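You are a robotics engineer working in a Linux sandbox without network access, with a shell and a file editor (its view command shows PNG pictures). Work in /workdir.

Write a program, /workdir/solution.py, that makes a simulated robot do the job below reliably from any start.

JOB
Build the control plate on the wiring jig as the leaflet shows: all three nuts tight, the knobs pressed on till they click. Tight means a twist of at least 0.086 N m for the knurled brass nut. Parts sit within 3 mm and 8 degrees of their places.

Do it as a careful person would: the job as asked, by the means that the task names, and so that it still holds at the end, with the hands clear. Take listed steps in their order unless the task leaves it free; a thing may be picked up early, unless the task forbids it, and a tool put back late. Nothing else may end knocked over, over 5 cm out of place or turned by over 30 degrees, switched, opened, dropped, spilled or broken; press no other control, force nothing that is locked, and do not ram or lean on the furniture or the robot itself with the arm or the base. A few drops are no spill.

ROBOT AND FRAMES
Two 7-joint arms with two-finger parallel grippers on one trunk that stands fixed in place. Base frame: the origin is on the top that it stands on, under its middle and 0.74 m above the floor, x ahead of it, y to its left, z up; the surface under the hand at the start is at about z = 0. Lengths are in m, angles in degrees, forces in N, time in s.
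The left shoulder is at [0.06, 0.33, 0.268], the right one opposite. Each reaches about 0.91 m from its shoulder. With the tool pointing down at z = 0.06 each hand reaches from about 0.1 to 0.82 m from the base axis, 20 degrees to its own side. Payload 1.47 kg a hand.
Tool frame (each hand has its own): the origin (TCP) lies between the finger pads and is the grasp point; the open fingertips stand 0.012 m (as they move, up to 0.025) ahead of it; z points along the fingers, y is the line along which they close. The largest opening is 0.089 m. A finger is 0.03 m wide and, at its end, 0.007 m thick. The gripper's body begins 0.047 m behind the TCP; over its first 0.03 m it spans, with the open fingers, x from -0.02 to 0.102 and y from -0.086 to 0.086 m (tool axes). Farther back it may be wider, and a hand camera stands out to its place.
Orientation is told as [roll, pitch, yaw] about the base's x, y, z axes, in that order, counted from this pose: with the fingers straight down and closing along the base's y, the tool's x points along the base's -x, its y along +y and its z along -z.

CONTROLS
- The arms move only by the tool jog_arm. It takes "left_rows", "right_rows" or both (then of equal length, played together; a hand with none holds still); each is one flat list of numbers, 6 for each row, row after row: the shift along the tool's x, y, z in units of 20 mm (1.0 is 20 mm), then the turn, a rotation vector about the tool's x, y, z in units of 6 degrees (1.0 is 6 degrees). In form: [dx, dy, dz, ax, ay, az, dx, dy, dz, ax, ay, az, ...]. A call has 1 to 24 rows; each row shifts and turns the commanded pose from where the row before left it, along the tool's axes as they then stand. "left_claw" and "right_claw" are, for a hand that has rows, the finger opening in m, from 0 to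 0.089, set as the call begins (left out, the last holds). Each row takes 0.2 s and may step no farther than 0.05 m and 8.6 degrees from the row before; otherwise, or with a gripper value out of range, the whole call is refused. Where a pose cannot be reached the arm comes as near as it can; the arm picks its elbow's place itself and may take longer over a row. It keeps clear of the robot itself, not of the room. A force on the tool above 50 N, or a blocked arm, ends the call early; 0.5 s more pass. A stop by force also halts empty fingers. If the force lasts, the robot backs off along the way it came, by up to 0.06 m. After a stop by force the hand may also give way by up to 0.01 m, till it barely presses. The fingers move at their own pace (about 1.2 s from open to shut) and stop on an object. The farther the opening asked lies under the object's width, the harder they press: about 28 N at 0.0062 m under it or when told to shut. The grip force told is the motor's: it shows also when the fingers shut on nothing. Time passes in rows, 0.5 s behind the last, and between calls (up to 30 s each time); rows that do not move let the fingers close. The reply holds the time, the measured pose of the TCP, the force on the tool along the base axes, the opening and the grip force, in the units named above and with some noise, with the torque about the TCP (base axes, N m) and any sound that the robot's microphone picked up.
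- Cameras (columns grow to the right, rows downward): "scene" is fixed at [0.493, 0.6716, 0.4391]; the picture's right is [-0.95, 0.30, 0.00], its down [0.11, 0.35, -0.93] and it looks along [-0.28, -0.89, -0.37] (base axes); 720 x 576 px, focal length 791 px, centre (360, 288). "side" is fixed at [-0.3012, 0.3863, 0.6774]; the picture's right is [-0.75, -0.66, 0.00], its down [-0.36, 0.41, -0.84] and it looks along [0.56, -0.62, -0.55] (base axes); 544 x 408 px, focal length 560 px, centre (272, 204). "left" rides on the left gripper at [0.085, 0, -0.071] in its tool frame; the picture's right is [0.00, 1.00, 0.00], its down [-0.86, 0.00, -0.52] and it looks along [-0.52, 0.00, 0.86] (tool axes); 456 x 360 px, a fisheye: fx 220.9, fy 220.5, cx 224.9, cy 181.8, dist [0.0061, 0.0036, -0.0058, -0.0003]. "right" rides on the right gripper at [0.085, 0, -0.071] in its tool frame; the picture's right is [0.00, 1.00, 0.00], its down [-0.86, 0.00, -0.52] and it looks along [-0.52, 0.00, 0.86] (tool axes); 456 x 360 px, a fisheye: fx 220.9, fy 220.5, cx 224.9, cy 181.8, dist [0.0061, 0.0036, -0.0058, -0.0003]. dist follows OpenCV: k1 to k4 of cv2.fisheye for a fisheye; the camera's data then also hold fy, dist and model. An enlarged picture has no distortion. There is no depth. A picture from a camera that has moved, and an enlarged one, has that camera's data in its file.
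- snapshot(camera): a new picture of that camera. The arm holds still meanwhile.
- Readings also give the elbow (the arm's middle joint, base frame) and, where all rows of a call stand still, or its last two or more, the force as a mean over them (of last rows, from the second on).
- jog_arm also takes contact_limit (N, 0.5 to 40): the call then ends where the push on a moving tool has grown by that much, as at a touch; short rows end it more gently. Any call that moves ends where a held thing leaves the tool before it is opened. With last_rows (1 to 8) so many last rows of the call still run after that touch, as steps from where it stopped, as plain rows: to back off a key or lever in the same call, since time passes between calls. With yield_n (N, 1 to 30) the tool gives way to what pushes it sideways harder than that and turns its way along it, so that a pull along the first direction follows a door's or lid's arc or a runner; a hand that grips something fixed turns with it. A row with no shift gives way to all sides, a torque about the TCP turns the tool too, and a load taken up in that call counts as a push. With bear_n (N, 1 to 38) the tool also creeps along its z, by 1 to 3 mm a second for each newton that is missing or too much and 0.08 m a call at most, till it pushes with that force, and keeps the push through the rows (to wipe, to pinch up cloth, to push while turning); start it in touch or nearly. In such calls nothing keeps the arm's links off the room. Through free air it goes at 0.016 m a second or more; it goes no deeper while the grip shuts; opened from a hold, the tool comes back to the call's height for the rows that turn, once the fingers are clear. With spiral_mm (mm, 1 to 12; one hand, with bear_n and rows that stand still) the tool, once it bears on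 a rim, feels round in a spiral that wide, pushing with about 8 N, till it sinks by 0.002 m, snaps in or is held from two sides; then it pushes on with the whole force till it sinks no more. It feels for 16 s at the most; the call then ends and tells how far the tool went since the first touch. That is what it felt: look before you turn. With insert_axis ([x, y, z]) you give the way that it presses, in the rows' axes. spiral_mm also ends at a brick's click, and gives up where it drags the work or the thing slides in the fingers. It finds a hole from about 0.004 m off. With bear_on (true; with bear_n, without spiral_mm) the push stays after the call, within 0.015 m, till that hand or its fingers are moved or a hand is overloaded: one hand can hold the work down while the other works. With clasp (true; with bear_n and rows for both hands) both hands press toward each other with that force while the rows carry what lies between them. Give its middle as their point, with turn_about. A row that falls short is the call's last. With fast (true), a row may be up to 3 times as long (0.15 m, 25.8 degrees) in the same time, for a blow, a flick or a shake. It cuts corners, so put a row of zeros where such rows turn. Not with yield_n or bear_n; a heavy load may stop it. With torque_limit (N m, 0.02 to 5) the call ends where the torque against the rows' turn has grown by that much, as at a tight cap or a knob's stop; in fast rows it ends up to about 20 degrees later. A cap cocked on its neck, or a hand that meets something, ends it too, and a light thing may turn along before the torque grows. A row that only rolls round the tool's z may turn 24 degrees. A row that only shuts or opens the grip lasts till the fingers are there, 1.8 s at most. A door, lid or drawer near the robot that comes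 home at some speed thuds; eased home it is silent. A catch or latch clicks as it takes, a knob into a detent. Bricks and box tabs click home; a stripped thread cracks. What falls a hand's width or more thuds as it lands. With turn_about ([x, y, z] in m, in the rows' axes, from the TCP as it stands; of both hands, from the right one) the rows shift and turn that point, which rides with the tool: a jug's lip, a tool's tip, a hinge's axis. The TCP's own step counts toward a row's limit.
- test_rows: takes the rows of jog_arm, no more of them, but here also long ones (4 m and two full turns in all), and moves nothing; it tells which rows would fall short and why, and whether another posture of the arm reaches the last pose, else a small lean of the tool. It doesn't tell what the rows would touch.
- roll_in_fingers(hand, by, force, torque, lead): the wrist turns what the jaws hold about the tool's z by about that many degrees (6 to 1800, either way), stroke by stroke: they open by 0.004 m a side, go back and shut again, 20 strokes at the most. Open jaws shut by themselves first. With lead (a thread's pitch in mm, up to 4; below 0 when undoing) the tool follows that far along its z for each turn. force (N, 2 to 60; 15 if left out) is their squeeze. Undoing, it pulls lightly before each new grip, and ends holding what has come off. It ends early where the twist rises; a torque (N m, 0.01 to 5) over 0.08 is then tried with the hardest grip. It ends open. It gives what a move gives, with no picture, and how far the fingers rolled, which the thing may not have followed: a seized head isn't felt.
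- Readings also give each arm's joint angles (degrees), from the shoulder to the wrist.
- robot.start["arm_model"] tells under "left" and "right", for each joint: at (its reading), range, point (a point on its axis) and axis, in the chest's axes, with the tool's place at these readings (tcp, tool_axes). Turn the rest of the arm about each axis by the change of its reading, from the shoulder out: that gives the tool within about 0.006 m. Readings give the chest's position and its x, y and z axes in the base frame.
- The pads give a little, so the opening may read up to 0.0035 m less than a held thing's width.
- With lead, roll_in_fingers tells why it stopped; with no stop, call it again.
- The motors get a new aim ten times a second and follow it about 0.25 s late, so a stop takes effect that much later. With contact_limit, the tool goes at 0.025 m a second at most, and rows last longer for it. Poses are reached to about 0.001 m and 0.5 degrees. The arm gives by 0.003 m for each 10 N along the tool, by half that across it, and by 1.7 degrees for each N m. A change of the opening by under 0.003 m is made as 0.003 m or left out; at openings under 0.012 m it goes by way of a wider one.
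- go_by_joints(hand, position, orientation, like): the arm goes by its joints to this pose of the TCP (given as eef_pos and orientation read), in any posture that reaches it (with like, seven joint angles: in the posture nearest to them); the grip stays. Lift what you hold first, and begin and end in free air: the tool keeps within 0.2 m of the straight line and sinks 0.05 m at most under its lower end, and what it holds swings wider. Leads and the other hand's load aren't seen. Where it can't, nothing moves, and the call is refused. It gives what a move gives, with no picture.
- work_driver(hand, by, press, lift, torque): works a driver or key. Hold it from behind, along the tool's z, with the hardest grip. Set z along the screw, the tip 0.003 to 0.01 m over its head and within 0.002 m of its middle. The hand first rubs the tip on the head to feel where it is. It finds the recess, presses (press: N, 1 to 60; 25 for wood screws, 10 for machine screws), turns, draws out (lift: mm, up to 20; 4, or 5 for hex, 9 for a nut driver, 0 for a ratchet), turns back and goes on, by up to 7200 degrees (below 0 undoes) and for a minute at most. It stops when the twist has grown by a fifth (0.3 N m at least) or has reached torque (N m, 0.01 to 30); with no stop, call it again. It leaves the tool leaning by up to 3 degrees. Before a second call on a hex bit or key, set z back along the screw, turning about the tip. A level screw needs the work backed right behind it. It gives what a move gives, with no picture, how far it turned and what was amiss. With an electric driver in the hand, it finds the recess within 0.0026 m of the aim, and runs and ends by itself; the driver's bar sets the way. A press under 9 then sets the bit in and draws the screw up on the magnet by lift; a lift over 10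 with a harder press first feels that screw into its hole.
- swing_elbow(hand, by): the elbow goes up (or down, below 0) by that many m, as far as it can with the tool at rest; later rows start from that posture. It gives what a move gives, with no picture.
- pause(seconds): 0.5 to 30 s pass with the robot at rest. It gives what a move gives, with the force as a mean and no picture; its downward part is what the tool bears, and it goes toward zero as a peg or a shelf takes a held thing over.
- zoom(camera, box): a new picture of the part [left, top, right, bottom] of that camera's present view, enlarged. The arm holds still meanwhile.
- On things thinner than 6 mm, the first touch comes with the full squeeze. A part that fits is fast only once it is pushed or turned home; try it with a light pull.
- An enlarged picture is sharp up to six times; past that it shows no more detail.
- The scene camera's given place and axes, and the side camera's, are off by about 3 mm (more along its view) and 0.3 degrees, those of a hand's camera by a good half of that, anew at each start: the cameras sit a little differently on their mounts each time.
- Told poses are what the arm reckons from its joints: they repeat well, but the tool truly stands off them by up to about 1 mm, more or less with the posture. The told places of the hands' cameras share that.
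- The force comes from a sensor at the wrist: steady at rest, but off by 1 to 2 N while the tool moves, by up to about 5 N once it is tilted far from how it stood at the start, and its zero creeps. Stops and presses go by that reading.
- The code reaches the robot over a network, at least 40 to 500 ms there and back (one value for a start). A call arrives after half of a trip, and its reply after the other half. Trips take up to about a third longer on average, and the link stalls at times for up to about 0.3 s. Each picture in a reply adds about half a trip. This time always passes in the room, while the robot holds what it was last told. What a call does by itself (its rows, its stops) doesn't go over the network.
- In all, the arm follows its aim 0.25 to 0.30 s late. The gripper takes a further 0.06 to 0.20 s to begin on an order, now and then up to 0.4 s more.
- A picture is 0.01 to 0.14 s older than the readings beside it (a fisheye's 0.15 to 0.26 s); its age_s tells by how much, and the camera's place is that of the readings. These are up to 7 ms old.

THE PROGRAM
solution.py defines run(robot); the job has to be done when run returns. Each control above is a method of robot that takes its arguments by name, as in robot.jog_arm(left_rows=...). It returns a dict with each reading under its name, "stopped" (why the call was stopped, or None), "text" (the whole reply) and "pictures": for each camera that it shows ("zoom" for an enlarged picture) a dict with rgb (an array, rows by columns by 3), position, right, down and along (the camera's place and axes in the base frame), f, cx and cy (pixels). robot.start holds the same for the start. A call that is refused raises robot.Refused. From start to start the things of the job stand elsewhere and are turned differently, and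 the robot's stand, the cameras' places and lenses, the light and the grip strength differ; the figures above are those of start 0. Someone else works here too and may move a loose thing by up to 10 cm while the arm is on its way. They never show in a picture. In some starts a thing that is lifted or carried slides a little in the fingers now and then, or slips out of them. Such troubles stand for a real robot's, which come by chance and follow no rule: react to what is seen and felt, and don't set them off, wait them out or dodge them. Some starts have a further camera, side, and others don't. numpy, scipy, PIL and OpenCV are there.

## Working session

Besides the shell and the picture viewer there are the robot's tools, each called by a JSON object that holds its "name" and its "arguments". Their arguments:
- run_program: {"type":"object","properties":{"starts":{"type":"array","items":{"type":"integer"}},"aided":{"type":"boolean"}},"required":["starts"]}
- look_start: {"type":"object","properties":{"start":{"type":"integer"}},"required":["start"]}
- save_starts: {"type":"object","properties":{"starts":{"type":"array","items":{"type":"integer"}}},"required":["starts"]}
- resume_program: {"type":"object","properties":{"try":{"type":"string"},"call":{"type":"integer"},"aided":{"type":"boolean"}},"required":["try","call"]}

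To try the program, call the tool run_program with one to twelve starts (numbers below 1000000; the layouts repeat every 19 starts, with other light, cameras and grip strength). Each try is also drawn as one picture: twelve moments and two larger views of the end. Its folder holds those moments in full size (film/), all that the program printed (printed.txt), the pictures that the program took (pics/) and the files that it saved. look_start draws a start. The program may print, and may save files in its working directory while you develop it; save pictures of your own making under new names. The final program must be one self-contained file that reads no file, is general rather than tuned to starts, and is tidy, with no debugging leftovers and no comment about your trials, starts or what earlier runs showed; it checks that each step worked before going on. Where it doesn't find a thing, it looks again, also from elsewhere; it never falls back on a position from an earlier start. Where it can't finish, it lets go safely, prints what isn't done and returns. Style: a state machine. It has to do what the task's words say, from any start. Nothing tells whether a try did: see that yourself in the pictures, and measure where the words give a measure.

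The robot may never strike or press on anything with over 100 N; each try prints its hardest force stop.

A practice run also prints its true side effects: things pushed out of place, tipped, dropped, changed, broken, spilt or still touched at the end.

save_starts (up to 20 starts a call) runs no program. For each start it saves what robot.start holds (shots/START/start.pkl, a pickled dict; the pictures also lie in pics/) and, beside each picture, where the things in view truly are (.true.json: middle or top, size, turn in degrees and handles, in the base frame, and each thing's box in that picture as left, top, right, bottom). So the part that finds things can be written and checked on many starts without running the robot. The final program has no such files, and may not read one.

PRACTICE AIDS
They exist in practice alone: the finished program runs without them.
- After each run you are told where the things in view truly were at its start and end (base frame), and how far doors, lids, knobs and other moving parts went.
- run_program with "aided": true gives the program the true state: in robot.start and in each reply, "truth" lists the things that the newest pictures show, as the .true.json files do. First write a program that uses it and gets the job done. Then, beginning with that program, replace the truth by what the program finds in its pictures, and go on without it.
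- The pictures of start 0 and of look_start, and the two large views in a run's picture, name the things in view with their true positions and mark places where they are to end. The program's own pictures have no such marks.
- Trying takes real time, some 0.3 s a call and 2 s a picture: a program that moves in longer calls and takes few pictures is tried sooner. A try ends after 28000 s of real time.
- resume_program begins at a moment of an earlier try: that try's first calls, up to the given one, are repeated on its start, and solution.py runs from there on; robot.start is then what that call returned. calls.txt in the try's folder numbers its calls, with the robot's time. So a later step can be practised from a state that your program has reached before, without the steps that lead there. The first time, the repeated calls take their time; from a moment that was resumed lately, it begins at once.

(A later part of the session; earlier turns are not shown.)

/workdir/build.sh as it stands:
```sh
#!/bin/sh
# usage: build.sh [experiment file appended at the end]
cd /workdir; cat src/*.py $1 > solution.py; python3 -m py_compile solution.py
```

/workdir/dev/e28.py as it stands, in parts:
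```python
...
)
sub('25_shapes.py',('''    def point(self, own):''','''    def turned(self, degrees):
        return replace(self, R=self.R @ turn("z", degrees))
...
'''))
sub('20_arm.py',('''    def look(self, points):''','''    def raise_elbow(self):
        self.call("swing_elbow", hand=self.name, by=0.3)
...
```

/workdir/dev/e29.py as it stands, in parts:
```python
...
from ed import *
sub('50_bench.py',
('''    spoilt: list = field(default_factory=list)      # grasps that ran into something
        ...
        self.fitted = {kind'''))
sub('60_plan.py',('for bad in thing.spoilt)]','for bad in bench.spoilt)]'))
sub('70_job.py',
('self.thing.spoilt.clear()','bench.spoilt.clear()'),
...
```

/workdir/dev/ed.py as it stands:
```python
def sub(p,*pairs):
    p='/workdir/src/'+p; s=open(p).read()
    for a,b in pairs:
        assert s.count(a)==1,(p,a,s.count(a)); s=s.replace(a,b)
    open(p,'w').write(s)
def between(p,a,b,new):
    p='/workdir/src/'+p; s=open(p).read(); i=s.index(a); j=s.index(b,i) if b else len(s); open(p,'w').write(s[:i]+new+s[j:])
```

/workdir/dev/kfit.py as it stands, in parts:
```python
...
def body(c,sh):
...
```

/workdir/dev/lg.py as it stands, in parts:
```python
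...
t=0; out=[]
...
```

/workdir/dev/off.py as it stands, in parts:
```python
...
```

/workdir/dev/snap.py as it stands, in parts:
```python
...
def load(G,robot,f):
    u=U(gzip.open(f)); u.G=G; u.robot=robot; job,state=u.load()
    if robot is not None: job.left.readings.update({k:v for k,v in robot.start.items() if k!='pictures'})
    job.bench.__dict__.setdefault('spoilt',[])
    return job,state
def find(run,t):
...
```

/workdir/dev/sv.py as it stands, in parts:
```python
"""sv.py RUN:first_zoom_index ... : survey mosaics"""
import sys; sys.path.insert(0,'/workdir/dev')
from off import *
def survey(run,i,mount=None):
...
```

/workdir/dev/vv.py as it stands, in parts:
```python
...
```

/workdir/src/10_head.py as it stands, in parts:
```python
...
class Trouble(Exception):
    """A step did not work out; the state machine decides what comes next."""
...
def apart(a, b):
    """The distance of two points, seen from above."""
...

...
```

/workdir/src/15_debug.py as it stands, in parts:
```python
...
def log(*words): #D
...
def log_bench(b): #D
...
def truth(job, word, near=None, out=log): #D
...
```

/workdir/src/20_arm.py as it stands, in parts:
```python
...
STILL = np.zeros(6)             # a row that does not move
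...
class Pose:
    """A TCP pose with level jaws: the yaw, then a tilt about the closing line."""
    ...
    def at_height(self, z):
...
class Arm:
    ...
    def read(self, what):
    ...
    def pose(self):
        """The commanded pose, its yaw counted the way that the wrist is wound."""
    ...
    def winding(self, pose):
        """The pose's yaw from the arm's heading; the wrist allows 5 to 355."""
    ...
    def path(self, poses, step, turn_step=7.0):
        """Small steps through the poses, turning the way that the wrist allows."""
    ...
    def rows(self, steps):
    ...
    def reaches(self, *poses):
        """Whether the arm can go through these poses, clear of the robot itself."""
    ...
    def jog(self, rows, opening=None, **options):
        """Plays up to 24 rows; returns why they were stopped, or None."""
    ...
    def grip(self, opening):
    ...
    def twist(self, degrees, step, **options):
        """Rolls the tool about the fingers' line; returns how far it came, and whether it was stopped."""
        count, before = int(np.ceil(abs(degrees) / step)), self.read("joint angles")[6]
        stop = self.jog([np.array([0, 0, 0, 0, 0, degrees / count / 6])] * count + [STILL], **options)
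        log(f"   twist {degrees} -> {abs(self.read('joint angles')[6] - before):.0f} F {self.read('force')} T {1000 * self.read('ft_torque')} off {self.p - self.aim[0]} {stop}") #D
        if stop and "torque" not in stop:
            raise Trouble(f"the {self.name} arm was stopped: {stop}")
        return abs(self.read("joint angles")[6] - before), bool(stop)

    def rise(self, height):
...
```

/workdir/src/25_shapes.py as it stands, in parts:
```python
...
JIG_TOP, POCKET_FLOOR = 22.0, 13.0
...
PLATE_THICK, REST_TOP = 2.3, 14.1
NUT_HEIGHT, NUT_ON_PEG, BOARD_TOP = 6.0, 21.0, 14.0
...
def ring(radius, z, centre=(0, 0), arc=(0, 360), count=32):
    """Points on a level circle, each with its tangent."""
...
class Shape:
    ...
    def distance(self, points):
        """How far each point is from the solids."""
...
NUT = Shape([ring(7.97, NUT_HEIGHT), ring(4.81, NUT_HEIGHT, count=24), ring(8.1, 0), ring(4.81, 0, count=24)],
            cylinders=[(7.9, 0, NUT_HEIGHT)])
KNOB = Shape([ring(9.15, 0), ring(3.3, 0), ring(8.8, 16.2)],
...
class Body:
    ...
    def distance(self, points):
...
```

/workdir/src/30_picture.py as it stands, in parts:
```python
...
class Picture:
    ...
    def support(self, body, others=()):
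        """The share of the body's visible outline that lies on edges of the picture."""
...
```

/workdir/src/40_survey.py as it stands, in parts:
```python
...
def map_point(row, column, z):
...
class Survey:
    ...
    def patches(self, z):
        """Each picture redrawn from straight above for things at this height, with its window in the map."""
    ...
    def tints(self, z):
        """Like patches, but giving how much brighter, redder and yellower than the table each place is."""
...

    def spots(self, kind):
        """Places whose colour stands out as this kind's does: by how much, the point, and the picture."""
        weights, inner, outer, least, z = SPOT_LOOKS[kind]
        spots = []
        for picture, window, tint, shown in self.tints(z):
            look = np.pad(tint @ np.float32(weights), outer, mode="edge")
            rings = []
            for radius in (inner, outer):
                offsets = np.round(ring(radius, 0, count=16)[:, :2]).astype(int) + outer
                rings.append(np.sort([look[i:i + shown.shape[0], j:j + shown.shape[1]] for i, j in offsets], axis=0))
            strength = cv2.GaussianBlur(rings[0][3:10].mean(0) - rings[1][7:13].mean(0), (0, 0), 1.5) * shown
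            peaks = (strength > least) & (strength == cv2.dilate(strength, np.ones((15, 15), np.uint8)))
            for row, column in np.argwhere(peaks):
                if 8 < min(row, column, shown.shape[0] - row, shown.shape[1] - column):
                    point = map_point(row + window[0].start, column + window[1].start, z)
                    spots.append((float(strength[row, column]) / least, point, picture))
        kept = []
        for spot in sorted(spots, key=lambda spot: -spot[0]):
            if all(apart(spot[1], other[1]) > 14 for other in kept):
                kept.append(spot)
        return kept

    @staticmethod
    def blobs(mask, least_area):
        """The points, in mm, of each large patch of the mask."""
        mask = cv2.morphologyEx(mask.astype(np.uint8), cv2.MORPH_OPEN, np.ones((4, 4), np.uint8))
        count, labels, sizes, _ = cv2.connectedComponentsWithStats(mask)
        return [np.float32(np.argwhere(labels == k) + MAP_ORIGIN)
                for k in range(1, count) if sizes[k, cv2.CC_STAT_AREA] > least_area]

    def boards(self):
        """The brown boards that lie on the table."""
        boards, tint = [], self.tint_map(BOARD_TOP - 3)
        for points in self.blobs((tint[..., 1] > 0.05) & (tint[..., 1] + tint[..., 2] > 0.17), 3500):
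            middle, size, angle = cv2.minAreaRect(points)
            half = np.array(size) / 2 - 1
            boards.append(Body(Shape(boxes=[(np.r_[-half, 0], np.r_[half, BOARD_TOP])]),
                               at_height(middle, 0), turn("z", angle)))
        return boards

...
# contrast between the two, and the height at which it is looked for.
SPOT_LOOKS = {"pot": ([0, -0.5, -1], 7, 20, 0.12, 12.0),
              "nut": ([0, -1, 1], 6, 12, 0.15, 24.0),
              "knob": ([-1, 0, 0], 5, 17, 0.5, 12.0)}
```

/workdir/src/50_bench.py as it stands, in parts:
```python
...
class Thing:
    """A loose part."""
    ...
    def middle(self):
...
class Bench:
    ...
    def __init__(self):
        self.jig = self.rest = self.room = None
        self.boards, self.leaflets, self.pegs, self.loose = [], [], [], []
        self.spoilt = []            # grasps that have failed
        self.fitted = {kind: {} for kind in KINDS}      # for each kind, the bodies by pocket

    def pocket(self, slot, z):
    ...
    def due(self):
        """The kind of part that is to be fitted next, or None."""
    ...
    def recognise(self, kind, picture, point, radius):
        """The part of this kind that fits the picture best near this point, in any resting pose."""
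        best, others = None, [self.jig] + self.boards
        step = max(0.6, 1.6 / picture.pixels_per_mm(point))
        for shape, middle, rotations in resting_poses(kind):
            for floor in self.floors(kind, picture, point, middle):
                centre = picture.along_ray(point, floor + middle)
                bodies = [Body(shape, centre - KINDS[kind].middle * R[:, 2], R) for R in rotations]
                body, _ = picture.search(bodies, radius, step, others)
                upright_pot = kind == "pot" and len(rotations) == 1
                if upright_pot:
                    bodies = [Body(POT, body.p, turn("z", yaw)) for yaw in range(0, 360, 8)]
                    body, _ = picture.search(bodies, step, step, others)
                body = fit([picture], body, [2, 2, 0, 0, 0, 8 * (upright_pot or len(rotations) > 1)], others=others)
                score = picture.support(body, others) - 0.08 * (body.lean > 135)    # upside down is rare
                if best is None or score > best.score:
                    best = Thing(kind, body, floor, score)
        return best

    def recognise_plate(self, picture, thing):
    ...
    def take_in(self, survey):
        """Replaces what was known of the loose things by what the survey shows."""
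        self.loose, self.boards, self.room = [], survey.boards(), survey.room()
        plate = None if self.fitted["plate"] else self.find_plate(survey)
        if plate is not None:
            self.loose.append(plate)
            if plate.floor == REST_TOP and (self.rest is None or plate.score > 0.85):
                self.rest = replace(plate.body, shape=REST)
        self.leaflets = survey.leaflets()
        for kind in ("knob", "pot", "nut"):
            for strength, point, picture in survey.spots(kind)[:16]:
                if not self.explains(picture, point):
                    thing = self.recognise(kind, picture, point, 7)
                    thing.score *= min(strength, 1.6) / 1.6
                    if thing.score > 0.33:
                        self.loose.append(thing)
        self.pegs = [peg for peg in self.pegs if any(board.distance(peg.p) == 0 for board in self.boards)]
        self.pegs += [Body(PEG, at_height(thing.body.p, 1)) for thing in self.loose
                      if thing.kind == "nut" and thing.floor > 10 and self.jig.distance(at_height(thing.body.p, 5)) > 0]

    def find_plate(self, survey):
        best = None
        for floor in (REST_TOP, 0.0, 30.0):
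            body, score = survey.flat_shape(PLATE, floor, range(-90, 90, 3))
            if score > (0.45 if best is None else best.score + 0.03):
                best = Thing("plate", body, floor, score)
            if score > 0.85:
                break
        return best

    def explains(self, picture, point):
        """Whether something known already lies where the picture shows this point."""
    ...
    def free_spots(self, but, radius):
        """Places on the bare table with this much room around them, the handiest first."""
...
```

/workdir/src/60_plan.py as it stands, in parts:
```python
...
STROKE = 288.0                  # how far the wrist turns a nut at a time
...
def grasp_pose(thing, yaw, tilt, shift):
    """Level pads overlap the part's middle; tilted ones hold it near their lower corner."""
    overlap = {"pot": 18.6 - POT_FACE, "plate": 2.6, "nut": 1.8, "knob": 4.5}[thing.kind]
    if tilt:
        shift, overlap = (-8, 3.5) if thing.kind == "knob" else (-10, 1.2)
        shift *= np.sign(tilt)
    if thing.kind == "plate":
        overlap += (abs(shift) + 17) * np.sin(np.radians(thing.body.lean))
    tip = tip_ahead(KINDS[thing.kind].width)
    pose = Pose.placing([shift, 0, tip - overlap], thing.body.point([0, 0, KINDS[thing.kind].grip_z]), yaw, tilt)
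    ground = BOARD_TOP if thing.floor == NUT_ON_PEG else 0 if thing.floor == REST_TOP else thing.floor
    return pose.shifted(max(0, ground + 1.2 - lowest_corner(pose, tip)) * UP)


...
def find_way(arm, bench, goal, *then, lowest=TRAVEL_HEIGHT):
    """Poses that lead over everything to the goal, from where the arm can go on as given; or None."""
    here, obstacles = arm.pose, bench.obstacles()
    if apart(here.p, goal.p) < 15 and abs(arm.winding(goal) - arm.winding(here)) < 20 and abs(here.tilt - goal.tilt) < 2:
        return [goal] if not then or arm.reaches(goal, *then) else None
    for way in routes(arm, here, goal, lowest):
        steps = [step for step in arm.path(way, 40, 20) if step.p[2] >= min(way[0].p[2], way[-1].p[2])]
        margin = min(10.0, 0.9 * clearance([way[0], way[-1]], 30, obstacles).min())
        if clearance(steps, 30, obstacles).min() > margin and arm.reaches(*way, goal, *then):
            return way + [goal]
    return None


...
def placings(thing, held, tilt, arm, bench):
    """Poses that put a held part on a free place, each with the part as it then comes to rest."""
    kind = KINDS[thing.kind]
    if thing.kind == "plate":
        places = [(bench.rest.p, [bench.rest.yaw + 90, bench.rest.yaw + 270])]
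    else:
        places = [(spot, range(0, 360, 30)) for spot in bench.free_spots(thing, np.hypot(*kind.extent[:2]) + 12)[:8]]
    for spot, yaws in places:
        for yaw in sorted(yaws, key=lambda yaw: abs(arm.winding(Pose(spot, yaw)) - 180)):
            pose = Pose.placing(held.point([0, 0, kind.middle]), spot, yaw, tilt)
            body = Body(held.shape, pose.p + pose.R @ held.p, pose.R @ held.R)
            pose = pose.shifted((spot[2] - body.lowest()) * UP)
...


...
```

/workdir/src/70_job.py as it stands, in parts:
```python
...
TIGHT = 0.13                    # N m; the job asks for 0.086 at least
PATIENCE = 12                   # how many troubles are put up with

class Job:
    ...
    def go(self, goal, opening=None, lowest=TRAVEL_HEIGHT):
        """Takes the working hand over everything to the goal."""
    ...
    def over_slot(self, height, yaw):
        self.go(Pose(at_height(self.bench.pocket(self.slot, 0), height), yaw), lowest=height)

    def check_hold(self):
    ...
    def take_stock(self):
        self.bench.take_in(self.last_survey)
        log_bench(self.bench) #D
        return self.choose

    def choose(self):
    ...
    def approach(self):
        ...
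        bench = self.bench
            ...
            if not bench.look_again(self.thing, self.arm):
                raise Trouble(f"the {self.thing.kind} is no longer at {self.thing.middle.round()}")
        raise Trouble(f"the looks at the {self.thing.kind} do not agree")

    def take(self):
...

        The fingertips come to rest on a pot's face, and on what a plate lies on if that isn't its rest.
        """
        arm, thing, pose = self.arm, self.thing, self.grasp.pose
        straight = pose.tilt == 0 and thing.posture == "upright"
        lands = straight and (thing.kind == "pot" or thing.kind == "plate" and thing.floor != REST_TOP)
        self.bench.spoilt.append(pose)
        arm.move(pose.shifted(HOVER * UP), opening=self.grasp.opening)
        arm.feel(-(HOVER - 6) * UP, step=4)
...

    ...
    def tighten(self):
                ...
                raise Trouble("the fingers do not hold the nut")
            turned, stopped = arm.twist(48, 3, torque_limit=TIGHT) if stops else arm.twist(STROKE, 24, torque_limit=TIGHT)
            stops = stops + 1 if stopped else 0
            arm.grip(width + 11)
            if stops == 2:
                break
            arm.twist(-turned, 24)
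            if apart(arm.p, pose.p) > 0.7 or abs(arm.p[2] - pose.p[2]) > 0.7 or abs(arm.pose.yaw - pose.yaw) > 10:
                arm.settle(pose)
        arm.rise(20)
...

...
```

```bash
cd /workdir && python3 dev/lg.py 029_start11 0 1090 | cut -c1-210 | awk '/twist|^grip/{n++; if(n>9 && n<46) next} {print}' | head -130
```

```text
<approach 579> grasp left nut [312.6 -281.4 40.6] yaw 15 tilt 0 open 26.4 cost 5.4
truth knurled brass nut [0.31, -0.282, 0.017] -52.0 tilt 180
truth knurled brass nut [0.31, -0.282, 0.017] -52.0 tilt 180
look nut upright [312. -280.9 17.] moved [-0.6 0.5 0.] yaw 0 floor 14.0 s0.98 [v001]
grasp left nut [312. -280.9 40.6] yaw 15 tilt 0 open 26.4 cost 5.4
<take 585> at grasp off [-0.5 0.1 -0.2]
width 16.3
<fit_nut 598> held [1.8 -1.2 26.5] moved [2.2 -1.2 -0.] lean 0.9 yaw 75.2 s0.89 [v002]
<set_down 602> set down at [280. 60.1 1.7] lean 1 touch True
<approach 611> grasp left nut [280. 60.2 26.6] yaw 120 tilt 0 open 26.4 cost 0.0
truth knurled brass nut [0.277, 0.061, 0.003] 49.0 tilt 180
truth knurled brass nut [0.277, 0.061, 0.003] 49.0 tilt 180
look nut upright [278.9 61.2 3.] moved [-1.1 1. 0.] yaw 0 floor 0.0 s0.96 [v003]
grasp left nut [278.9 61.2 26.6] yaw 120 tilt 0 open 26.4 cost 0.0
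<take 614> at grasp off [-0.4 -0.2 0.4]
width 16.1
<fit_nut 624> held [-0.3 -1.2 27.] moved [-0.4 -1.2 0.] lean 1.0 yaw -29.9 s0.95 [v004]
stem [-0.5 0.5 -0.] s0.80 [v005]
lowered to 30.6 touch False off [-0.1 0.3]
<tighten 640> shaft s0.85
seated? nut -1 off [-1. -0.1 -0.] lean 0.0 yaw 179.8 s0.95 [v006]
grip 16.8 F [-0.3 0.5 -0.3] T [-70. -30. 20.] off [-1. -0.8 -0.1]
twist 288.0 -> 270 F [-0.2 0.2 -0.7] T [-30. -30. 0.] off [-0.3 0.3 0.] None
twist -270.1 -> 251 F [0. 0.3 -0.6] T [-40. 0. 10.] off [-0. 0.3 -0.5] None
grip 16.8 F [-0.1 0.6 -0.6] T [-90. 0. 0.] off [-0.8 0.1 -0.2]
twist 288.0 -> 269 F [-0.4 0.4 -0.5] T [-40. -30. 0.] off [0.4 0.5 0.2] None
twist -269.4 -> 252 F [-0.6 0.5 -0.4] T [-70. -90. 0.] off [-0. 0.2 -0.2] None
grip 16.8 F [-0.3 0.6 -0.5] T [-90. -50. 10.] off [0.1 1. -0.2]
twist 288.0 -> 270 F [-2.6 1.7 -0.3] T [-30. 30. 0.] off [-0.4 0.2 -0.3] None
twist -269.70000000000005 -> 252 F [-0.2 0.4 -0.7] T [-50. -20. 10.] off [0.3 -0.1 0.2] None
grip 16.1 F [-0.1 0.1 -0.5] T [-30. -30. 0.] off [0.3 -0. 0.]
twist 288.0 -> 270 F [0. 0.5 -0.3] T [-60. -10. 20.] off [0.2 -0.2 0.6] None
twist -270.29999999999995 -> 254 F [-0.3 0.4 -0.6] T [-50. -40. -10.] off [0.4 -0.1 1.] None
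grip 16.1 F [-0.2 0.2 -0.4] T [-30. 0. -10.] off [0.2 0.1 0.1]
twist 288.0 -> 272 F [-0.4 0.3 -0.7] T [-50. -50. 0.] off [-0.1 -0. 0.5] None
twist -272.2 -> 256 F [-0.2 0.3 -0.4] T [-40. -30. 0.] off [0.4 -0.1 0.1] None
shaft s0.56
seated? nut -1 off [1.1 -0.8 0.2] lean 0.0 yaw 179.8 s0.71 [v007]
<take_off 877> width 16.1
<set_down 886> set down at [160.4 40. 6.3] lean 180 touch True
<approach 908> grasp left nut [171.7 51.3 26.9] yaw 45 tilt 60.0 open 26.4 cost 0.2
look nut upright [161.9 40.4 3.] moved [1.5 0.4 0.] yaw 0 floor 0.0 s0.91 [v008]
grasp left nut [173.2 51.7 26.9] yaw 45 tilt 60.0 open 26.4 cost 0.0
<take 915> at grasp off [-0.5 -0.3 0.1]
width 16.1
<set_down 929> move stopped in row 17 (left hand): the held thing left the tool; the commanded pose is now the measured one [230.2 77.7 99.8] [230.2 77.7 99.8] 0
TROUBLE in set_down: the left arm was stopped: stopped in row 17 (left hand): the held thing left the tool; the commanded pose is now the measured one
<recover 949> shaft s0.40
seated? nut -1 off [1. 6.8 9.2] lean 0.0 yaw 179.8 s0.30 [v009]
shaft s0.80
seated? nut 1 off [-3.1 0.3 0.7] lean 0.0 yaw 179.8 s0.40 [v010]
<survey 958> <take_stock 1002> knob upright [336.8 -422.1 9.] yaw 0 floor 0.0 s0.81
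knob lying [373. 81.9 9.4] yaw -118 floor 0.0 s0.77
knob upright [298. -318. 23.] yaw 0 floor 14.0 s0.91
nut upright [228.1 -274. 17.] yaw 0 floor 14.0 s0.90
<approach 1002> grasp left nut [236.1 -274. 40.6] yaw 0 tilt 0 open 26.4 cost 7.4
look nut upright [229.1 -272. 24.] moved [1.1 2. 7.] yaw 0 floor 21.0 s0.95 [v011]
grasp left nut [237.1 -272. 47.6] yaw 0 tilt 0 open 26.4 cost 2.2
<take 1012> at grasp off [0.2 0. -0.4]
width 16.8
<fit_nut 1023> held [9.2 -1. 26.3] moved [1. -1. -0.] lean 1.4 yaw 90.1 s0.95 [v012]
stem [1. 0.1 0.] s0.84 [v013]
lowered to 34.0 touch True off [0.3 -0.3]
<tighten 1042> shaft s0.88
seated? nut -1 off [0.3 -1.5 4.2] lean 0.0 yaw 179.8 s0.98 [v014]
grip 16.8 F [-0.4 0. -0.3] T [0. -30. 0.] off [0. 0.2 -0.2]
twist 288.0 -> 266 F [-3.1 0.5 -0.5] T [-40. 20. 10.] off [-0.6 0.8 -0.8] None
twist -265.70000000000005 -> 246 F [-0.3 0.1 -0.6] T [-20. -40. 0.] off [0. 0.1 -0.1] None
grip 16.8 F [-0.4 0. -0.5] T [-10. -10. 0.] off [0.1 0.1 -0.1]
twist 288.0 -> 265 F [-0.3 -0.4 -0.4] T [-60. -20. 10.] off [-0.3 0.2 -0.6] None
twist -265.1 -> 245 F [-0.2 0.1 -0.5] T [-10. -30. 10.] off [0.1 0.5 0.] None
grip 16.8 F [-0.2 0.5 -0.5] T [-60. -30. 0.] off [-0.3 1.1 0.]
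twist 288.0 -> 266 F [-2.6 0.7 -0.3] T [0. 70. 0.] off [-0.9 0.9 -0.6] None
twist -266.3 -> 247 F [-0.4 0.5 -0.9] T [-70. -60. -20.] off [-0.4 0.5 -0.5] None
grip 16.8 F [-0.3 0.1 -0.3] T [-10. -20. 0.] off [-0.5 -0.2 -0.1]
twist 288.0 -> 265 F [-0.6 -0.1 -0.6] T [-50. -50. 10.] off [0.1 0.4 -0.4] None
twist -265.3 -> 246 F [-0.3 0.2 -0.6] T [-30. -30. -20.] off [0.4 -0.2 -0.4] None
grip 16.8 F [-1. 0.3 -0.4] T [-30. -50. 0.] off [0. -0. 0.]
twist 288.0 -> 267 F [-0.9 -0.4 -0.5] T [-30. -10. -10.] off [-0.6 0.6 -0.4] None
twist -266.8 -> 248 F [-0.2 0. -0.6] T [0. -40. -20.] off [0.2 0.4 -0.5] None
grip 16.3 F [0. 0.2 -0.2] T [-40. 0. -10.] off [-0.8 -0.1 -0.1]
twist 288.0 -> 267 F [-0.5 -0.6 -0.4] T [20. -60. 0.] off [0.3 0.7 -0.8] None
twist -266.9 -> 249 F [-0.2 0.2 -0.1] T [-30. 0. 0.] off [0.2 0.9 -0.8] None
grip 16.3 F [-0.4 0. -0.3] T [-20. -30. -20.] off [-0.1 -0.3 -0.5]
twist 288.0 -> 266 F [-0.2 -0.1 -0.2] T [0. -20. -20.] off [-0.4 0. -1.] None
twist -266.5 -> 249 F [-0.2 0.3 -0.3] T [-40. -20. 0.] off [-0.1 0.7 0.] None
grip 16.3 F [-0.2 0.1 -0.5] T [-30. -20. 0.] off [-0.2 0.1 -0.7]
twist 288.0 -> 151 F [-1.7 0.8 -0.3] T [-10. 40. -180.] off [0. 0. 0.] stopped in row 9 (left hand): the torque grew by the amount asked; the commanded pose is now the measured one
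twist -150.60000000000002 -> 138 F [-0.4 0. -0.2] T [-10. -60. 0.] off [1.1 -0.1 0.3] None
grip 16.8 F [-0.6 0.6 -0.1] T [-80. -70. -10.] off [-1. 0.4 -0.1]
twist 48 -> 4 F [-1. 0.2 0.1] T [-50. -10. -40.] off [0. 0. 0.] stopped in row 4 (left hand): the torque grew by the amount asked; the commanded pose is now the measured one
shaft s0.85
seated? nut -1 off [0.2 -0.3 -0.] lean 0.0 yaw 179.8 s0.91 [v015]
```

```bash
cd /workdir && grep -A1 "^held" runs/028_start11/log.txt; grep -n "left the tool" -B6 -A2 runs/029_start11/calls.txt | cut -c1-150 | head -20; python3 - <<'E'
import glob,cv2,numpy as np
F=sorted(glob.glob('runs/029_start11/pics/*_zoom.png'),key=lambda f:int(f.split('/')[-1].split('_')[0]))
print([(i,f.split('/')[-1].split('_')[0]) for i,f in enumerate(F)][:26])
E
python3 dev/sv.py 029_start11:8
```

```text
held [ 2.5  0.1 26.8] moved [ 2.8  0.1 -0. ] lean 1.1 yaw -176.4 s0.93
      [v002]
[(0, '398'), (1, '412'), (2, '423'), (3, '434'), (4, '451'), (5, '584'), (6, '601'), (7, '621'), (8, '625'), (9, '633'), (10, '636'), (11, '640'), (12, '643'), (13, '646'), (14, '649'), (15, '652'), (16, '655'), (17, '658'), (18, '661'), (19, '664'), (20, '667'), (21, '673'), (22, '685'), (23, '702'), (24, '769'), (25, '774')]
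```

View /workdir/view/m1.png

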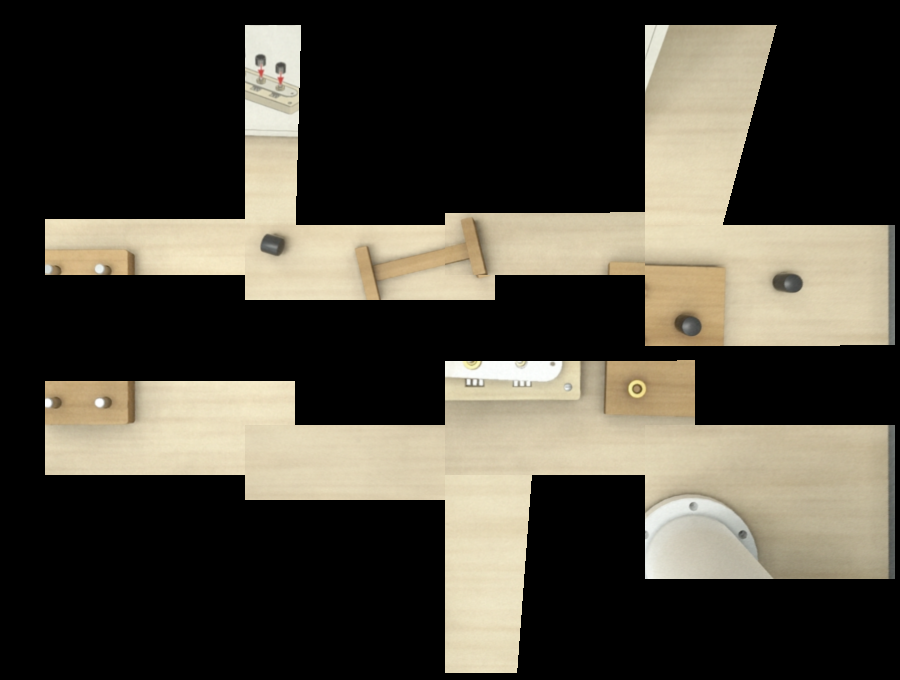

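```bash
cd /workdir && python3 dev/sv.py 029_start11:9; cp view/m1.png view/m2.png; python3 dev/vv.py 029_start11 2 4 8 028_start11:2 -c4 -s0.7
```

```text
(no output)
```

View /workdir/view/m2.png

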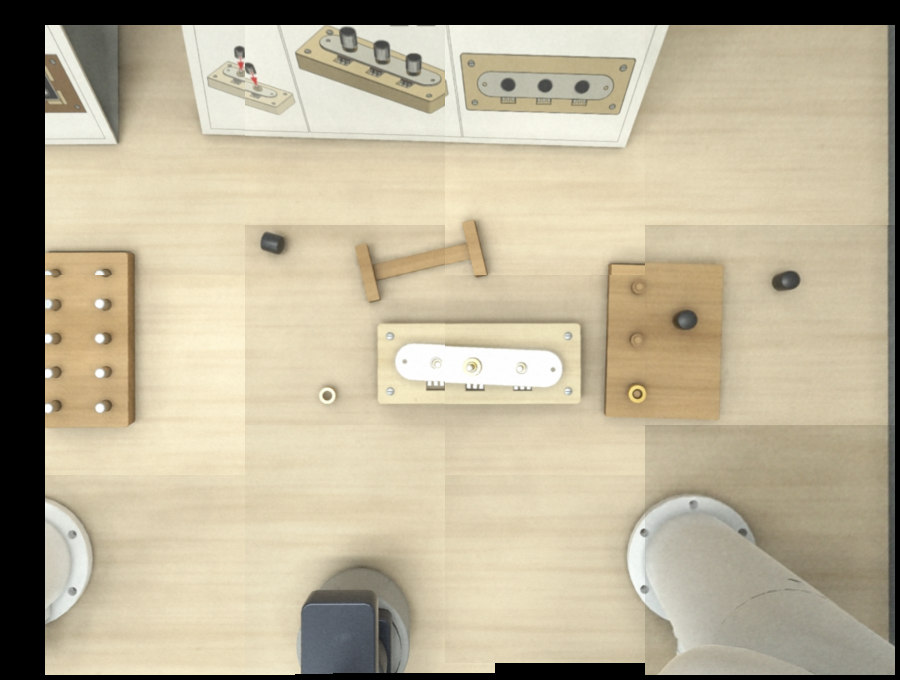

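View /workdir/view/m1.png

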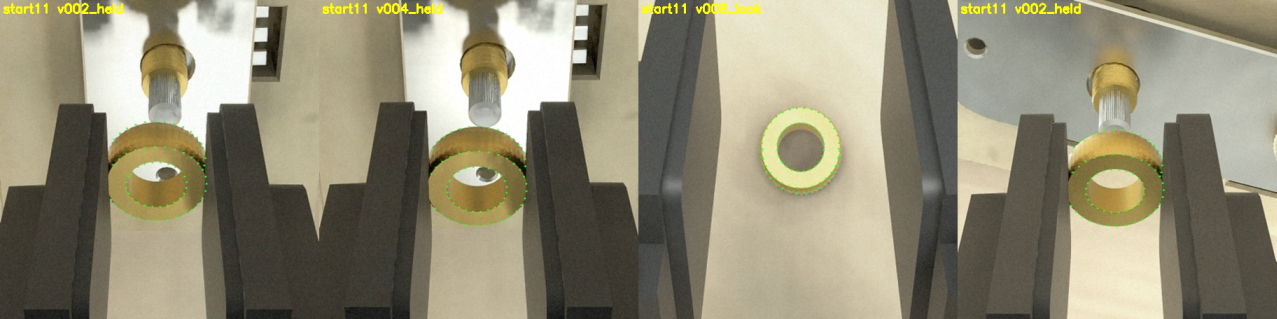

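```bash
cd /workdir && cat > dev/e30.py <<'E'
import sys; sys.path.insert(0,'/workdir/dev')
from ed import *
between('40_survey.py','''    def spots(self, kind):''','''    @staticmethod
    def blobs''','''    def spots(self, kind):
        """Places whose colour stands out as this kind's does."""
        weights, inner, outer, least, z = SPOT_LOOKS[kind]
        spots = []
        for picture, window, tint, shown in self.tints(z):
            look = np.pad(tint @ np.float32(weights), outer, mode="edge")
            rings = []
            for radius in (inner, outer):
                offsets = np.round(ring(radius, 0, count=16)[:, :2]).astype(int) + outer
                rings.append(np.sort([look[i:i + shown.shape[0], j:j + shown.shape[1]] for i, j in offsets], axis=0))
            strength = cv2.GaussianBlur(rings[0][3:10].mean(0) - rings[1][7:13].mean(0), (0, 0), 1.5)
            spots += self.peaks(strength * shown / least, picture, window, z)
        return self.strongest(spots)

    def oddities(self):
        """Places where something small stands out from its surroundings, whatever its colour."""
        spots = []
        for picture, window, logs, shown in self.patches(8):
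            levels = np.uint8(np.clip(60 * logs - 100, 0, 255))
            odd = cv2.absdiff(levels, cv2.medianBlur(levels, 41)).max(2)
            spots += self.peaks(cv2.GaussianBlur(np.float32(np.minimum(odd, 20)), (0, 0), 5) * shown / 4, picture, window, 8)
        return self.strongest(spots)

    @staticmethod
    def peaks(strength, picture, window, z):
        """The peaks over 1 in a patch's map: each one's strength, its point, and the picture."""
        found = np.argwhere((strength > 1) & (strength == cv2.dilate(strength, np.ones((15, 15), np.uint8))))
        return [(float(strength[row, column]), map_point(row + window[0].start, column + window[1].start, z), picture)
                for row, column in found if 8 < min(row, column, strength.shape[0] - row, strength.shape[1] - column)]

    @staticmethod
    def strongest(spots):
        kept = []
        for spot in sorted(spots, key=lambda spot: -spot[0]):
            if all(apart(spot[1], other[1]) > 14 for other in kept):
                kept.append(spot)
        return kept

''')
E
python3 dev/e30.py; cat > dev/t1.py <<'E'
import sys,time; sys.path.insert(0,'/workdir/dev')
from sv import *
import snap
for run,t,i,k in (('025_start17',160,22,'pot'),('029_start11',1002,9,'nut')):
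    job,_=snap.load(vars(S),None,snap.find(run,t)); b=job.bench
    sv=survey(run,i,job.left.mount); t0=time.time(); n=0
    sp=sv.oddities()
    for s,p,pic in sp:
        if b.explains(pic,p): continue
        n+=1; t=b.recognise(k,pic,p,7)
        if t.score>.4: print(k,round(s,2),p,t.posture,t.middle,round(t.body.yaw),round(t.score,2))
    print(len(sp),n,time.time()-t0)
E
python3 dev/t1.py
```

```text
pot 4.52 [ 228. -129.    8.] lying [ 223.8  -127.73   13.  ] -164 0.49
pot 3.83 [286. -72.   8.] lying [292.74 -71.83  26.  ] -91 0.46
pot 3.82 [286. -24.   8.] lying [292.16 -28.4   26.  ] -90 0.43
pot 3.81 [ 309. -107.    8.] lying [ 305.31 -117.34   26.  ] -136 0.58
pot 3.81 [311. -21.   8.] lying [305.79 -25.88  26.  ] -149 0.58
pot 3.55 [312. -68.   8.] lying [306.67 -70.7   26.  ] -166 0.59
pot 3.4 [ 313. -121.    8.] lying [ 305.95 -115.56   26.  ] 150 0.61
pot 3.02 [526. 135.   8.] lying [524.04 127.43  13.  ] 0 0.41
pot 2.46 [ 519. -137.    8.] lying [ 524.22 -135.07   13.  ] 0 0.42
pot 2.44 [519.  18.   8.] lying [524.09  18.95  13.  ] 1 0.41
pot 2.25 [519. -19.   8.] lying [524.29 -20.69  13.  ] 1 0.4
pot 2.15 [520.  94.   8.] lying [524.38  92.79  13.  ] 1 0.41
pot 1.93 [520. -57.   8.] lying [524.56 -60.33  13.  ] 0 0.51
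pot 1.84 [ 521. -233.    8.] lying [ 524.91 -230.77   13.  ] 0 0.43
pot 1.67 [348. -91.   8.] lying [341.13 -86.81  13.  ] -2 0.43
pot 1.61 [348. -75.   8.] lying [341.04 -78.59  13.  ] -2 0.44
pot 1.55 [ 383. -298.    8.] upright [ 388.87 -292.87    7.  ] 167 0.51
pot 1.2 [ 457. -308.    8.] lying [ 461.82 -309.05   12.1 ] 88 0.41
110 73 31.490596055984497
nut 4.41 [364.  -7.   8.] lying [363.13 -12.63   8.1 ] 110 0.49
nut 4.35 [ 390. -113.    8.] lying [ 388.13 -109.05    8.1 ] -133 0.55
nut 4.22 [357. -63.   8.] lying [352.63 -68.38   8.1 ] 8 0.65
nut 3.99 [344. 223.   8.] lying [350.83 222.65   8.1 ] 89 0.6
nut 3.88 [226.  27.   8.] upright [224.34  30.36   3.  ] 0 0.85
nut 3.8 [ 348. -121.    8.] upright [ 349.39 -122.31    3.  ] 0 0.45
nut 3.77 [214. 300.   8.] upright [214.57 299.25  17.  ] 0 0.45
nut 3.77 [281. 251.   8.] lying [279.55 246.    22.1 ] -91 0.52
nut 3.76 [310. 223.   8.] lying [309.91 222.38   8.1 ] -89 0.61
nut 3.73 [281. 301.   8.] lying [282.62 292.84  22.1 ] -117 0.48
nut 3.73 [324. -17.   8.] upright [323.52 -14.26   3.  ] 0 0.48
nut 3.71 [314. 302.   8.] lying [314.21 293.8   22.1 ] 72 0.5
nut 3.71 [256. 224.   8.] lying [253.32 223.02   8.1 ] -136 0.46
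nut 3.7 [348. 251.   8.] lying [346.95 244.64  22.1 ] -103 0.56
nut 3.68 [348. 301.   8.] lying [346.61 292.09  22.1 ] -105 0.55
nut 3.66 [209. 223.   8.] lying [216.1  222.84   8.1 ] 72 0.46
nut 3.65 [215. 251.   8.] upright [214.67 249.56  17.  ] 0 0.48
nut 3.63 [247. 301.   8.] lying [250.47 288.4   29.1 ] 67 0.51
nut 3.58 [314. 252.   8.] upright [312.71 247.1   24.  ] 0 0.47
nut 3.52 [ 254. -199.    8.] lying [ 261.45 -196.03   30.1 ] 139 0.5
nut 3.48 [ 273. -113.    8.] lying [ 269.7  -123.47   30.1 ] 178 0.71
nut 3.45 [248. 251.   8.] upright [247.8  250.07  17.  ] 0 0.5
nut 3.29 [259. -41.   8.] lying [259.73 -35.32  30.1 ] -91 0.51
nut 3.08 [ 287. -219.    8.] lying [ 282.43 -222.41   30.1 ] -89 0.69
nut 3.05 [295. -95.   8.] lying [297.51 -99.73  30.1 ] 0 0.7
nut 3.05 [ 296. -117.    8.] lying [ 297.73 -127.31   30.1 ] 0 0.73
nut 2.95 [ 296. -139.    8.] lying [ 297.72 -136.09   30.1 ] -180 0.76
nut 2.81 [297. -45.   8.] lying [292.47 -49.53   8.1 ] 180 0.87
nut 2.74 [ 232. -221.    8.] lying [ 234.77 -217.79    8.1 ] 89 0.95
nut 2.67 [ 351. -356.    8.] upright [ 350.42 -355.92    3.  ] 0 0.78
nut 2.65 [ 210. -248.    8.] lying [ 216.67 -245.79   22.1 ] 91 0.57
nut 2.6 [ 331. -275.    8.] upright [ 328.57 -275.69   17.  ] 0 0.54
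nut 2.6 [487. 151.   8.] lying [494.17 151.63   8.1 ] -137 0.54
nut 2.48 [ 351. -251.    8.] lying [ 339.81 -248.31   29.1 ] -89 0.57
nut 2.45 [ 284. -275.    8.] upright [ 279.15 -273.19   24.  ] 0 0.55
nut 2.35 [ 249. -244.    8.] lying [ 243.78 -248.58    8.1 ] 90 0.5
nut 2.33 [ 355. -106.    8.] lying [ 360.13 -103.51    8.1 ] -164 0.62
nut 2.2 [476.  29.   8.] lying [479.72  26.86   8.1 ] 0 0.53
nut 2.17 [ 282. -245.    8.] lying [ 276.58 -249.65    8.1 ] 90 0.52
nut 2.14 [477.  46.   8.] lying [480.41  44.01   8.1 ] 0 0.53
nut 2.09 [ 469. -192.    8.] lying [ 472.9  -195.78    8.1 ] 180 0.56
nut 2.06 [475. -12.   8.] lying [478.68 -15.46   8.1 ] 180 0.49
nut 2.03 [ 232. -164.    8.] lying [ 230.32 -165.28   30.1 ] 0 0.61
nut 2.03 [479. 123.   8.] lying [483.26 118.86   8.1 ] 180 0.53
nut 2.0 [ 470. -153.    8.] lying [ 474.31 -153.1     8.1 ] -1 0.57
nut 2.0 [473. -96.   8.] lying [476.37 -92.79   8.1 ] 179 0.53
nut 1.95 [273. -18.   8.] lying [271.11 -18.8   30.1 ] 90 0.58
nut 1.87 [ 355. -310.    8.] lying [ 356.12 -303.4    29.1 ] -1 0.52
nut 1.82 [469. 301.   8.] lying [474.13 299.93   8.1 ] 1 0.54
nut 1.75 [479.  90.   8.] lying [482.02  93.39   8.1 ] -179 0.54
nut 1.73 [474. -49.   8.] lying [477.5  -55.09   8.1 ] 179 0.54
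nut 1.71 [368. 294.   8.] lying [364.99 287.94   8.1 ] 0 0.82
nut 1.26 [ 232. -356.    8.] upright [ 231.66 -355.02    3.  ] 0 0.72
141 62 9.243255853652954
```

```bash
cd /workdir && cat > dev/e31.py <<'E'
import sys; sys.path.insert(0,'/workdir/dev')
from ed import *
sub('20_arm.py',
('''        count, before = int(np.ceil(abs(degrees) / step)), self.read("joint angles")[6]
''','''        count, before = int(np.ceil(abs(degrees) / step)), self.pose.yaw
'''),
('''{abs(self.read('joint angles')[6] - before):.0f} F''','''{before - self.pose.yaw:.0f} F'''),
('''        return abs(self.read("joint angles")[6] - before), bool(stop)
''','''        return bool(stop)
'''),
('''returns how far it came, and whether it was stopped.''','''tells whether a torque stopped it.'''),
('''        count, before = int(np.ceil(abs(degrees) / step)), self.pose.yaw
''','''        count = max(1, int(np.ceil(abs(degrees) / step)))
        before = self.pose.yaw #D
'''),
)
sub('70_job.py',
('''            turned, stopped = arm.twist(48, 3, torque_limit=TIGHT) if stops else arm.twist(STROKE, 24, torque_limit=TIGHT)
            stops = stops + 1 if stopped else 0
''','''            stroke, step = (48, 3) if stops else (STROKE, 24)
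            stops = stops + 1 if arm.twist(stroke, step, torque_limit=TIGHT) else 0
'''),
('''            arm.twist(-turned, 24)
            if apart(arm.p, pose.p) > 0.7 or abs(arm.p[2] - pose.p[2]) > 0.7 or abs(arm.pose.yaw - pose.yaw) > 10:
''','''            arm.twist(arm.pose.yaw - pose.yaw, 24)
            if np.linalg.norm(arm.p - pose.p) > 1.2:
'''),
('''                raise Trouble(f"the {self.thing.kind} is no longer at {self.thing.middle.round()}")
''','''                bench.sought.append(self.thing)
                raise Trouble(f"the {self.thing.kind} is not at {self.thing.middle.round()}")
'''),
('''        lands = straight and (thing.kind == "pot" or thing.kind == "plate" and thing.floor != REST_TOP)
''','''        lands = straight and (thing.kind == "pot" or thing.kind == "plate" and thing.floor != REST_TOP)
        lands |= thing.kind == "nut" and thing.posture != "lying" and pose.tilt != 0
'''),
('''        The fingertips come to rest on a pot's face, and on what a plate lies on if that isn't its rest.
''','''        The fingertips come to rest on a pot's face, and on the ground where they must get as low as they can.
'''),
('PATIENCE = 12 ','PATIENCE = 30 '),
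('''        self.go(Pose(at_height(self.bench.pocket(self.slot, 0), height), yaw), lowest=height)
''','''        if self.held is not None: drop_test(self, height, yaw) #D
        self.go(Pose(at_height(self.bench.pocket(self.slot, 0), height), yaw), lowest=height)
'''),
('''        log_bench(self.bench) #D
''','''        log_bench(self.bench) #D
        if self.surveys > 1: truth(self, self.bench.due() or "none") #D
'''),
)
sub('60_plan.py',
('''        shift, overlap = (-8, 3.5) if thing.kind == "knob" else (-10, 1.2)
''','''        shift, overlap = {"pot": (-10, 1.2), "nut": (-12.5, 2.0), "knob": (-8, 3.5)}[thing.kind]
        if thing.kind == "nut" and thing.posture == "lying":
            shift, overlap = -10, 3.0
'''),
('''    if apart(here.p, goal.p) < 15 and abs(arm.winding(goal) - arm.winding(here)) < 20 and abs(here.tilt - goal.tilt) < 2:
        return [goal] if not then or arm.reaches(goal, *then) else None
''','''    if abs(arm.winding(goal) - arm.winding(here)) < 20:
        if then and apart(here.p, goal.p) < 40:
            return [goal] if arm.reaches(goal, *then) else None
        if apart(here.p, goal.p) < 15 and abs(here.tilt - goal.tilt) < 2:
            return [goal]
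'''),
('''        places = [(spot, range(0, 360, 30)) for spot in bench.free_spots(thing, np.hypot(*kind.extent[:2]) + 12)[:8]]
''','''        places = [(spot, range(0, 360, 30)) for spot in bench.free_spots(thing, np.hypot(*kind.extent[:2]) + 12)[:8]]
        if thing.floor == 0 and apart(thing.middle, arm.p) < 40:
            places.insert(0, (at_height(thing.middle, 0), [arm.pose.yaw]))
'''),
)
sub('25_shapes.py',('''            cylinders=[(7.9, 0, NUT_HEIGHT)])''','''            [(8.15, 0.5, 8.15, 5.5)], [(7.9, 0, NUT_HEIGHT)])'''))
sub('40_survey.py',('"pot": ([0, -0.5, -1], 7, 20,','"pot": ([0, -0.5, -1], 6, 20,'))
sub('50_bench.py',
('''        self.spoilt = []            # grasps that have failed
''','''        self.spoilt, self.sought = [], []       # grasps that have failed, and parts that were looked for in vain
'''),
('''                score = picture.support(body, others) - 0.08 * (body.lean > 135)    # upside down is rare
                if best is None or score > best.score:
                    best = Thing(kind, body, floor, score)
        return best
''','''                thing = Thing(kind, body, floor, picture.support(body, others) - 0.08 * (body.lean > 135))
                if min(other.distance(thing.middle) for other in others) < 2.5 and floor not in (POCKET_FLOOR, 17.5):
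                    thing.score = 0.0
                if best is None or thing.score > best.score:
                    best = thing
        return best
'''),
('''        for kind in ("knob", "pot", "nut"):
            for strength, point, picture in survey.spots(kind)[:16]:
                if not self.explains(picture, point):
                    thing = self.recognise(kind, picture, point, 7)
                    thing.score *= min(strength, 1.6) / 1.6
                    if thing.score > 0.33:
                        self.loose.append(thing)
''','''        for kind in ("knob", "pot", "nut"):
            for strength, point, picture in survey.spots(kind)[:16]:
                if not self.explains(picture, point):
                    self.note(self.recognise(kind, picture, point, 7), min(strength, 1.6) / 1.6)
        if self.due() == "nut":     # a nut that mirrors the light may be as pale as the table
            for _, point, picture in survey.oddities():
                if not self.explains(picture, point):
                    nut = self.recognise("nut", picture, point, 7)
                    self.note(nut, 0.55 * (nut.posture == "upright"))
'''),
('''    def find_plate(self, survey):''','''    def note(self, thing, credit):
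        """Adds a part that is likely enough; less so where such a one has been looked for in vain."""
        thing.score *= credit
        if thing.score > 0.33:
            thing.score *= 0.6 ** sum(old.kind == thing.kind and apart(old.middle, thing.middle) < 10 for old in self.sought)
            self.loose.append(thing)

    def find_plate(self, survey):'''),
)
E
python3 dev/e31.py; cat >> src/15_debug.py <<'E'
DROPS, DROPPED = {}, set() #D
def drop_test(job, height, yaw): #D
    key, arm = (job.thing.kind, job.slot), job.arm #D
    rng = np.random.default_rng(int(1000 * abs(job.bench.jig.p[1])) + int(10 * arm.readings["clock"])) #D
    if key in DROPPED or not DROPS: return #D
    DROPPED.add(key) #D
    if rng.random() > DROPS[key[0]]: return #D
    way = find_way(arm, job.bench, Pose(at_height(job.bench.pocket(job.slot, 0), height), yaw), lowest=height) #D
    steps = arm.path(way, 36); k = int(rng.integers(1, min(len(steps), 16))) #D
    arm.jog(arm.rows(steps[:k])); w = arm.opening #D
    stop = arm.jog(arm.rows(steps[k:k + 3] or steps[-1:]) + [STILL] * 2, w + 5) #D
    log(f"DROP {key} at {steps[k].p} row {k}/{len(steps)}"); arm.grip(w - 10 if w > 10 else 0) #D
    raise Trouble("test drop") #D
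E
sed -i "s/setdefault('spoilt',\[\])/setdefault('spoilt',[]); job.bench.__dict__.setdefault('sought',[])/" dev/snap.py
cat > dev/t1.py <<'E'
import sys,time; sys.path.insert(0,'/workdir/dev')
from sv import *
import snap
for run,t,i,k in (('025_start17',160,22,'pot'),('029_start11',1002,9,'nut')):
    job,_=snap.load(vars(S),None,snap.find(run,t)); b=job.bench
    sv=survey(run,i,job.left.mount); t0=time.time(); b.take_in(sv)
    for t in b.loose: print(t.kind,t.posture,t.middle,round(t.body.yaw),round(t.score,2))
    print(time.time()-t0)
E
./build.sh; python3 dev/lint.py; python3 dev/t1.py
```

```text
undefined []
once ['fit_knob', 'fit_pot', 'fit_nut', 'fit_plate']
attrs set()
long [1051, 1068, 1487, 1605, 1755]
plate upright [429.23 -50.06  15.25] 2 0.9
knob upright [ 164.25 -120.97    9.  ] 0 0.71
knob upright [497.06 -64.9    9.  ] 0 0.77
knob upright [ 437.99 -270.09   23.  ] 0 0.85
knob lying [532.89 291.75   9.35] -133 0.35
pot upright [215.84 -57.31   7.  ] -154 0.73
pot upright [399.  220.9   7. ] 45 0.71
pot lying [ 224.6  -120.54   12.1 ] 1 0.57
nut upright [ 367.55 -209.62   24.  ] 0 0.88
nut upright [ 469.12 -222.45   17.  ] 0 0.91
nut upright [ 418.43 -216.47   17.  ] 0 0.87
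4.032821178436279
knob upright [ 336.81 -422.13    9.  ] 0 0.81
knob lying [373.05  81.88   9.35] -118 0.77
knob upright [ 298.03 -318.01   23.  ] 0 0.91
nut upright [ 228.13 -273.98   17.  ] 0 0.91
nut upright [224.34  30.36   3.  ] 0 0.47
13.08329463005066
```

```bash
cd /workdir && cat > exp/drops.py <<'E'


DROPS.update(pot=0.5, plate=0.4, nut=0.5, knob=0.5)
E
./build.sh exp/drops.py
```

```text
(no output)
```

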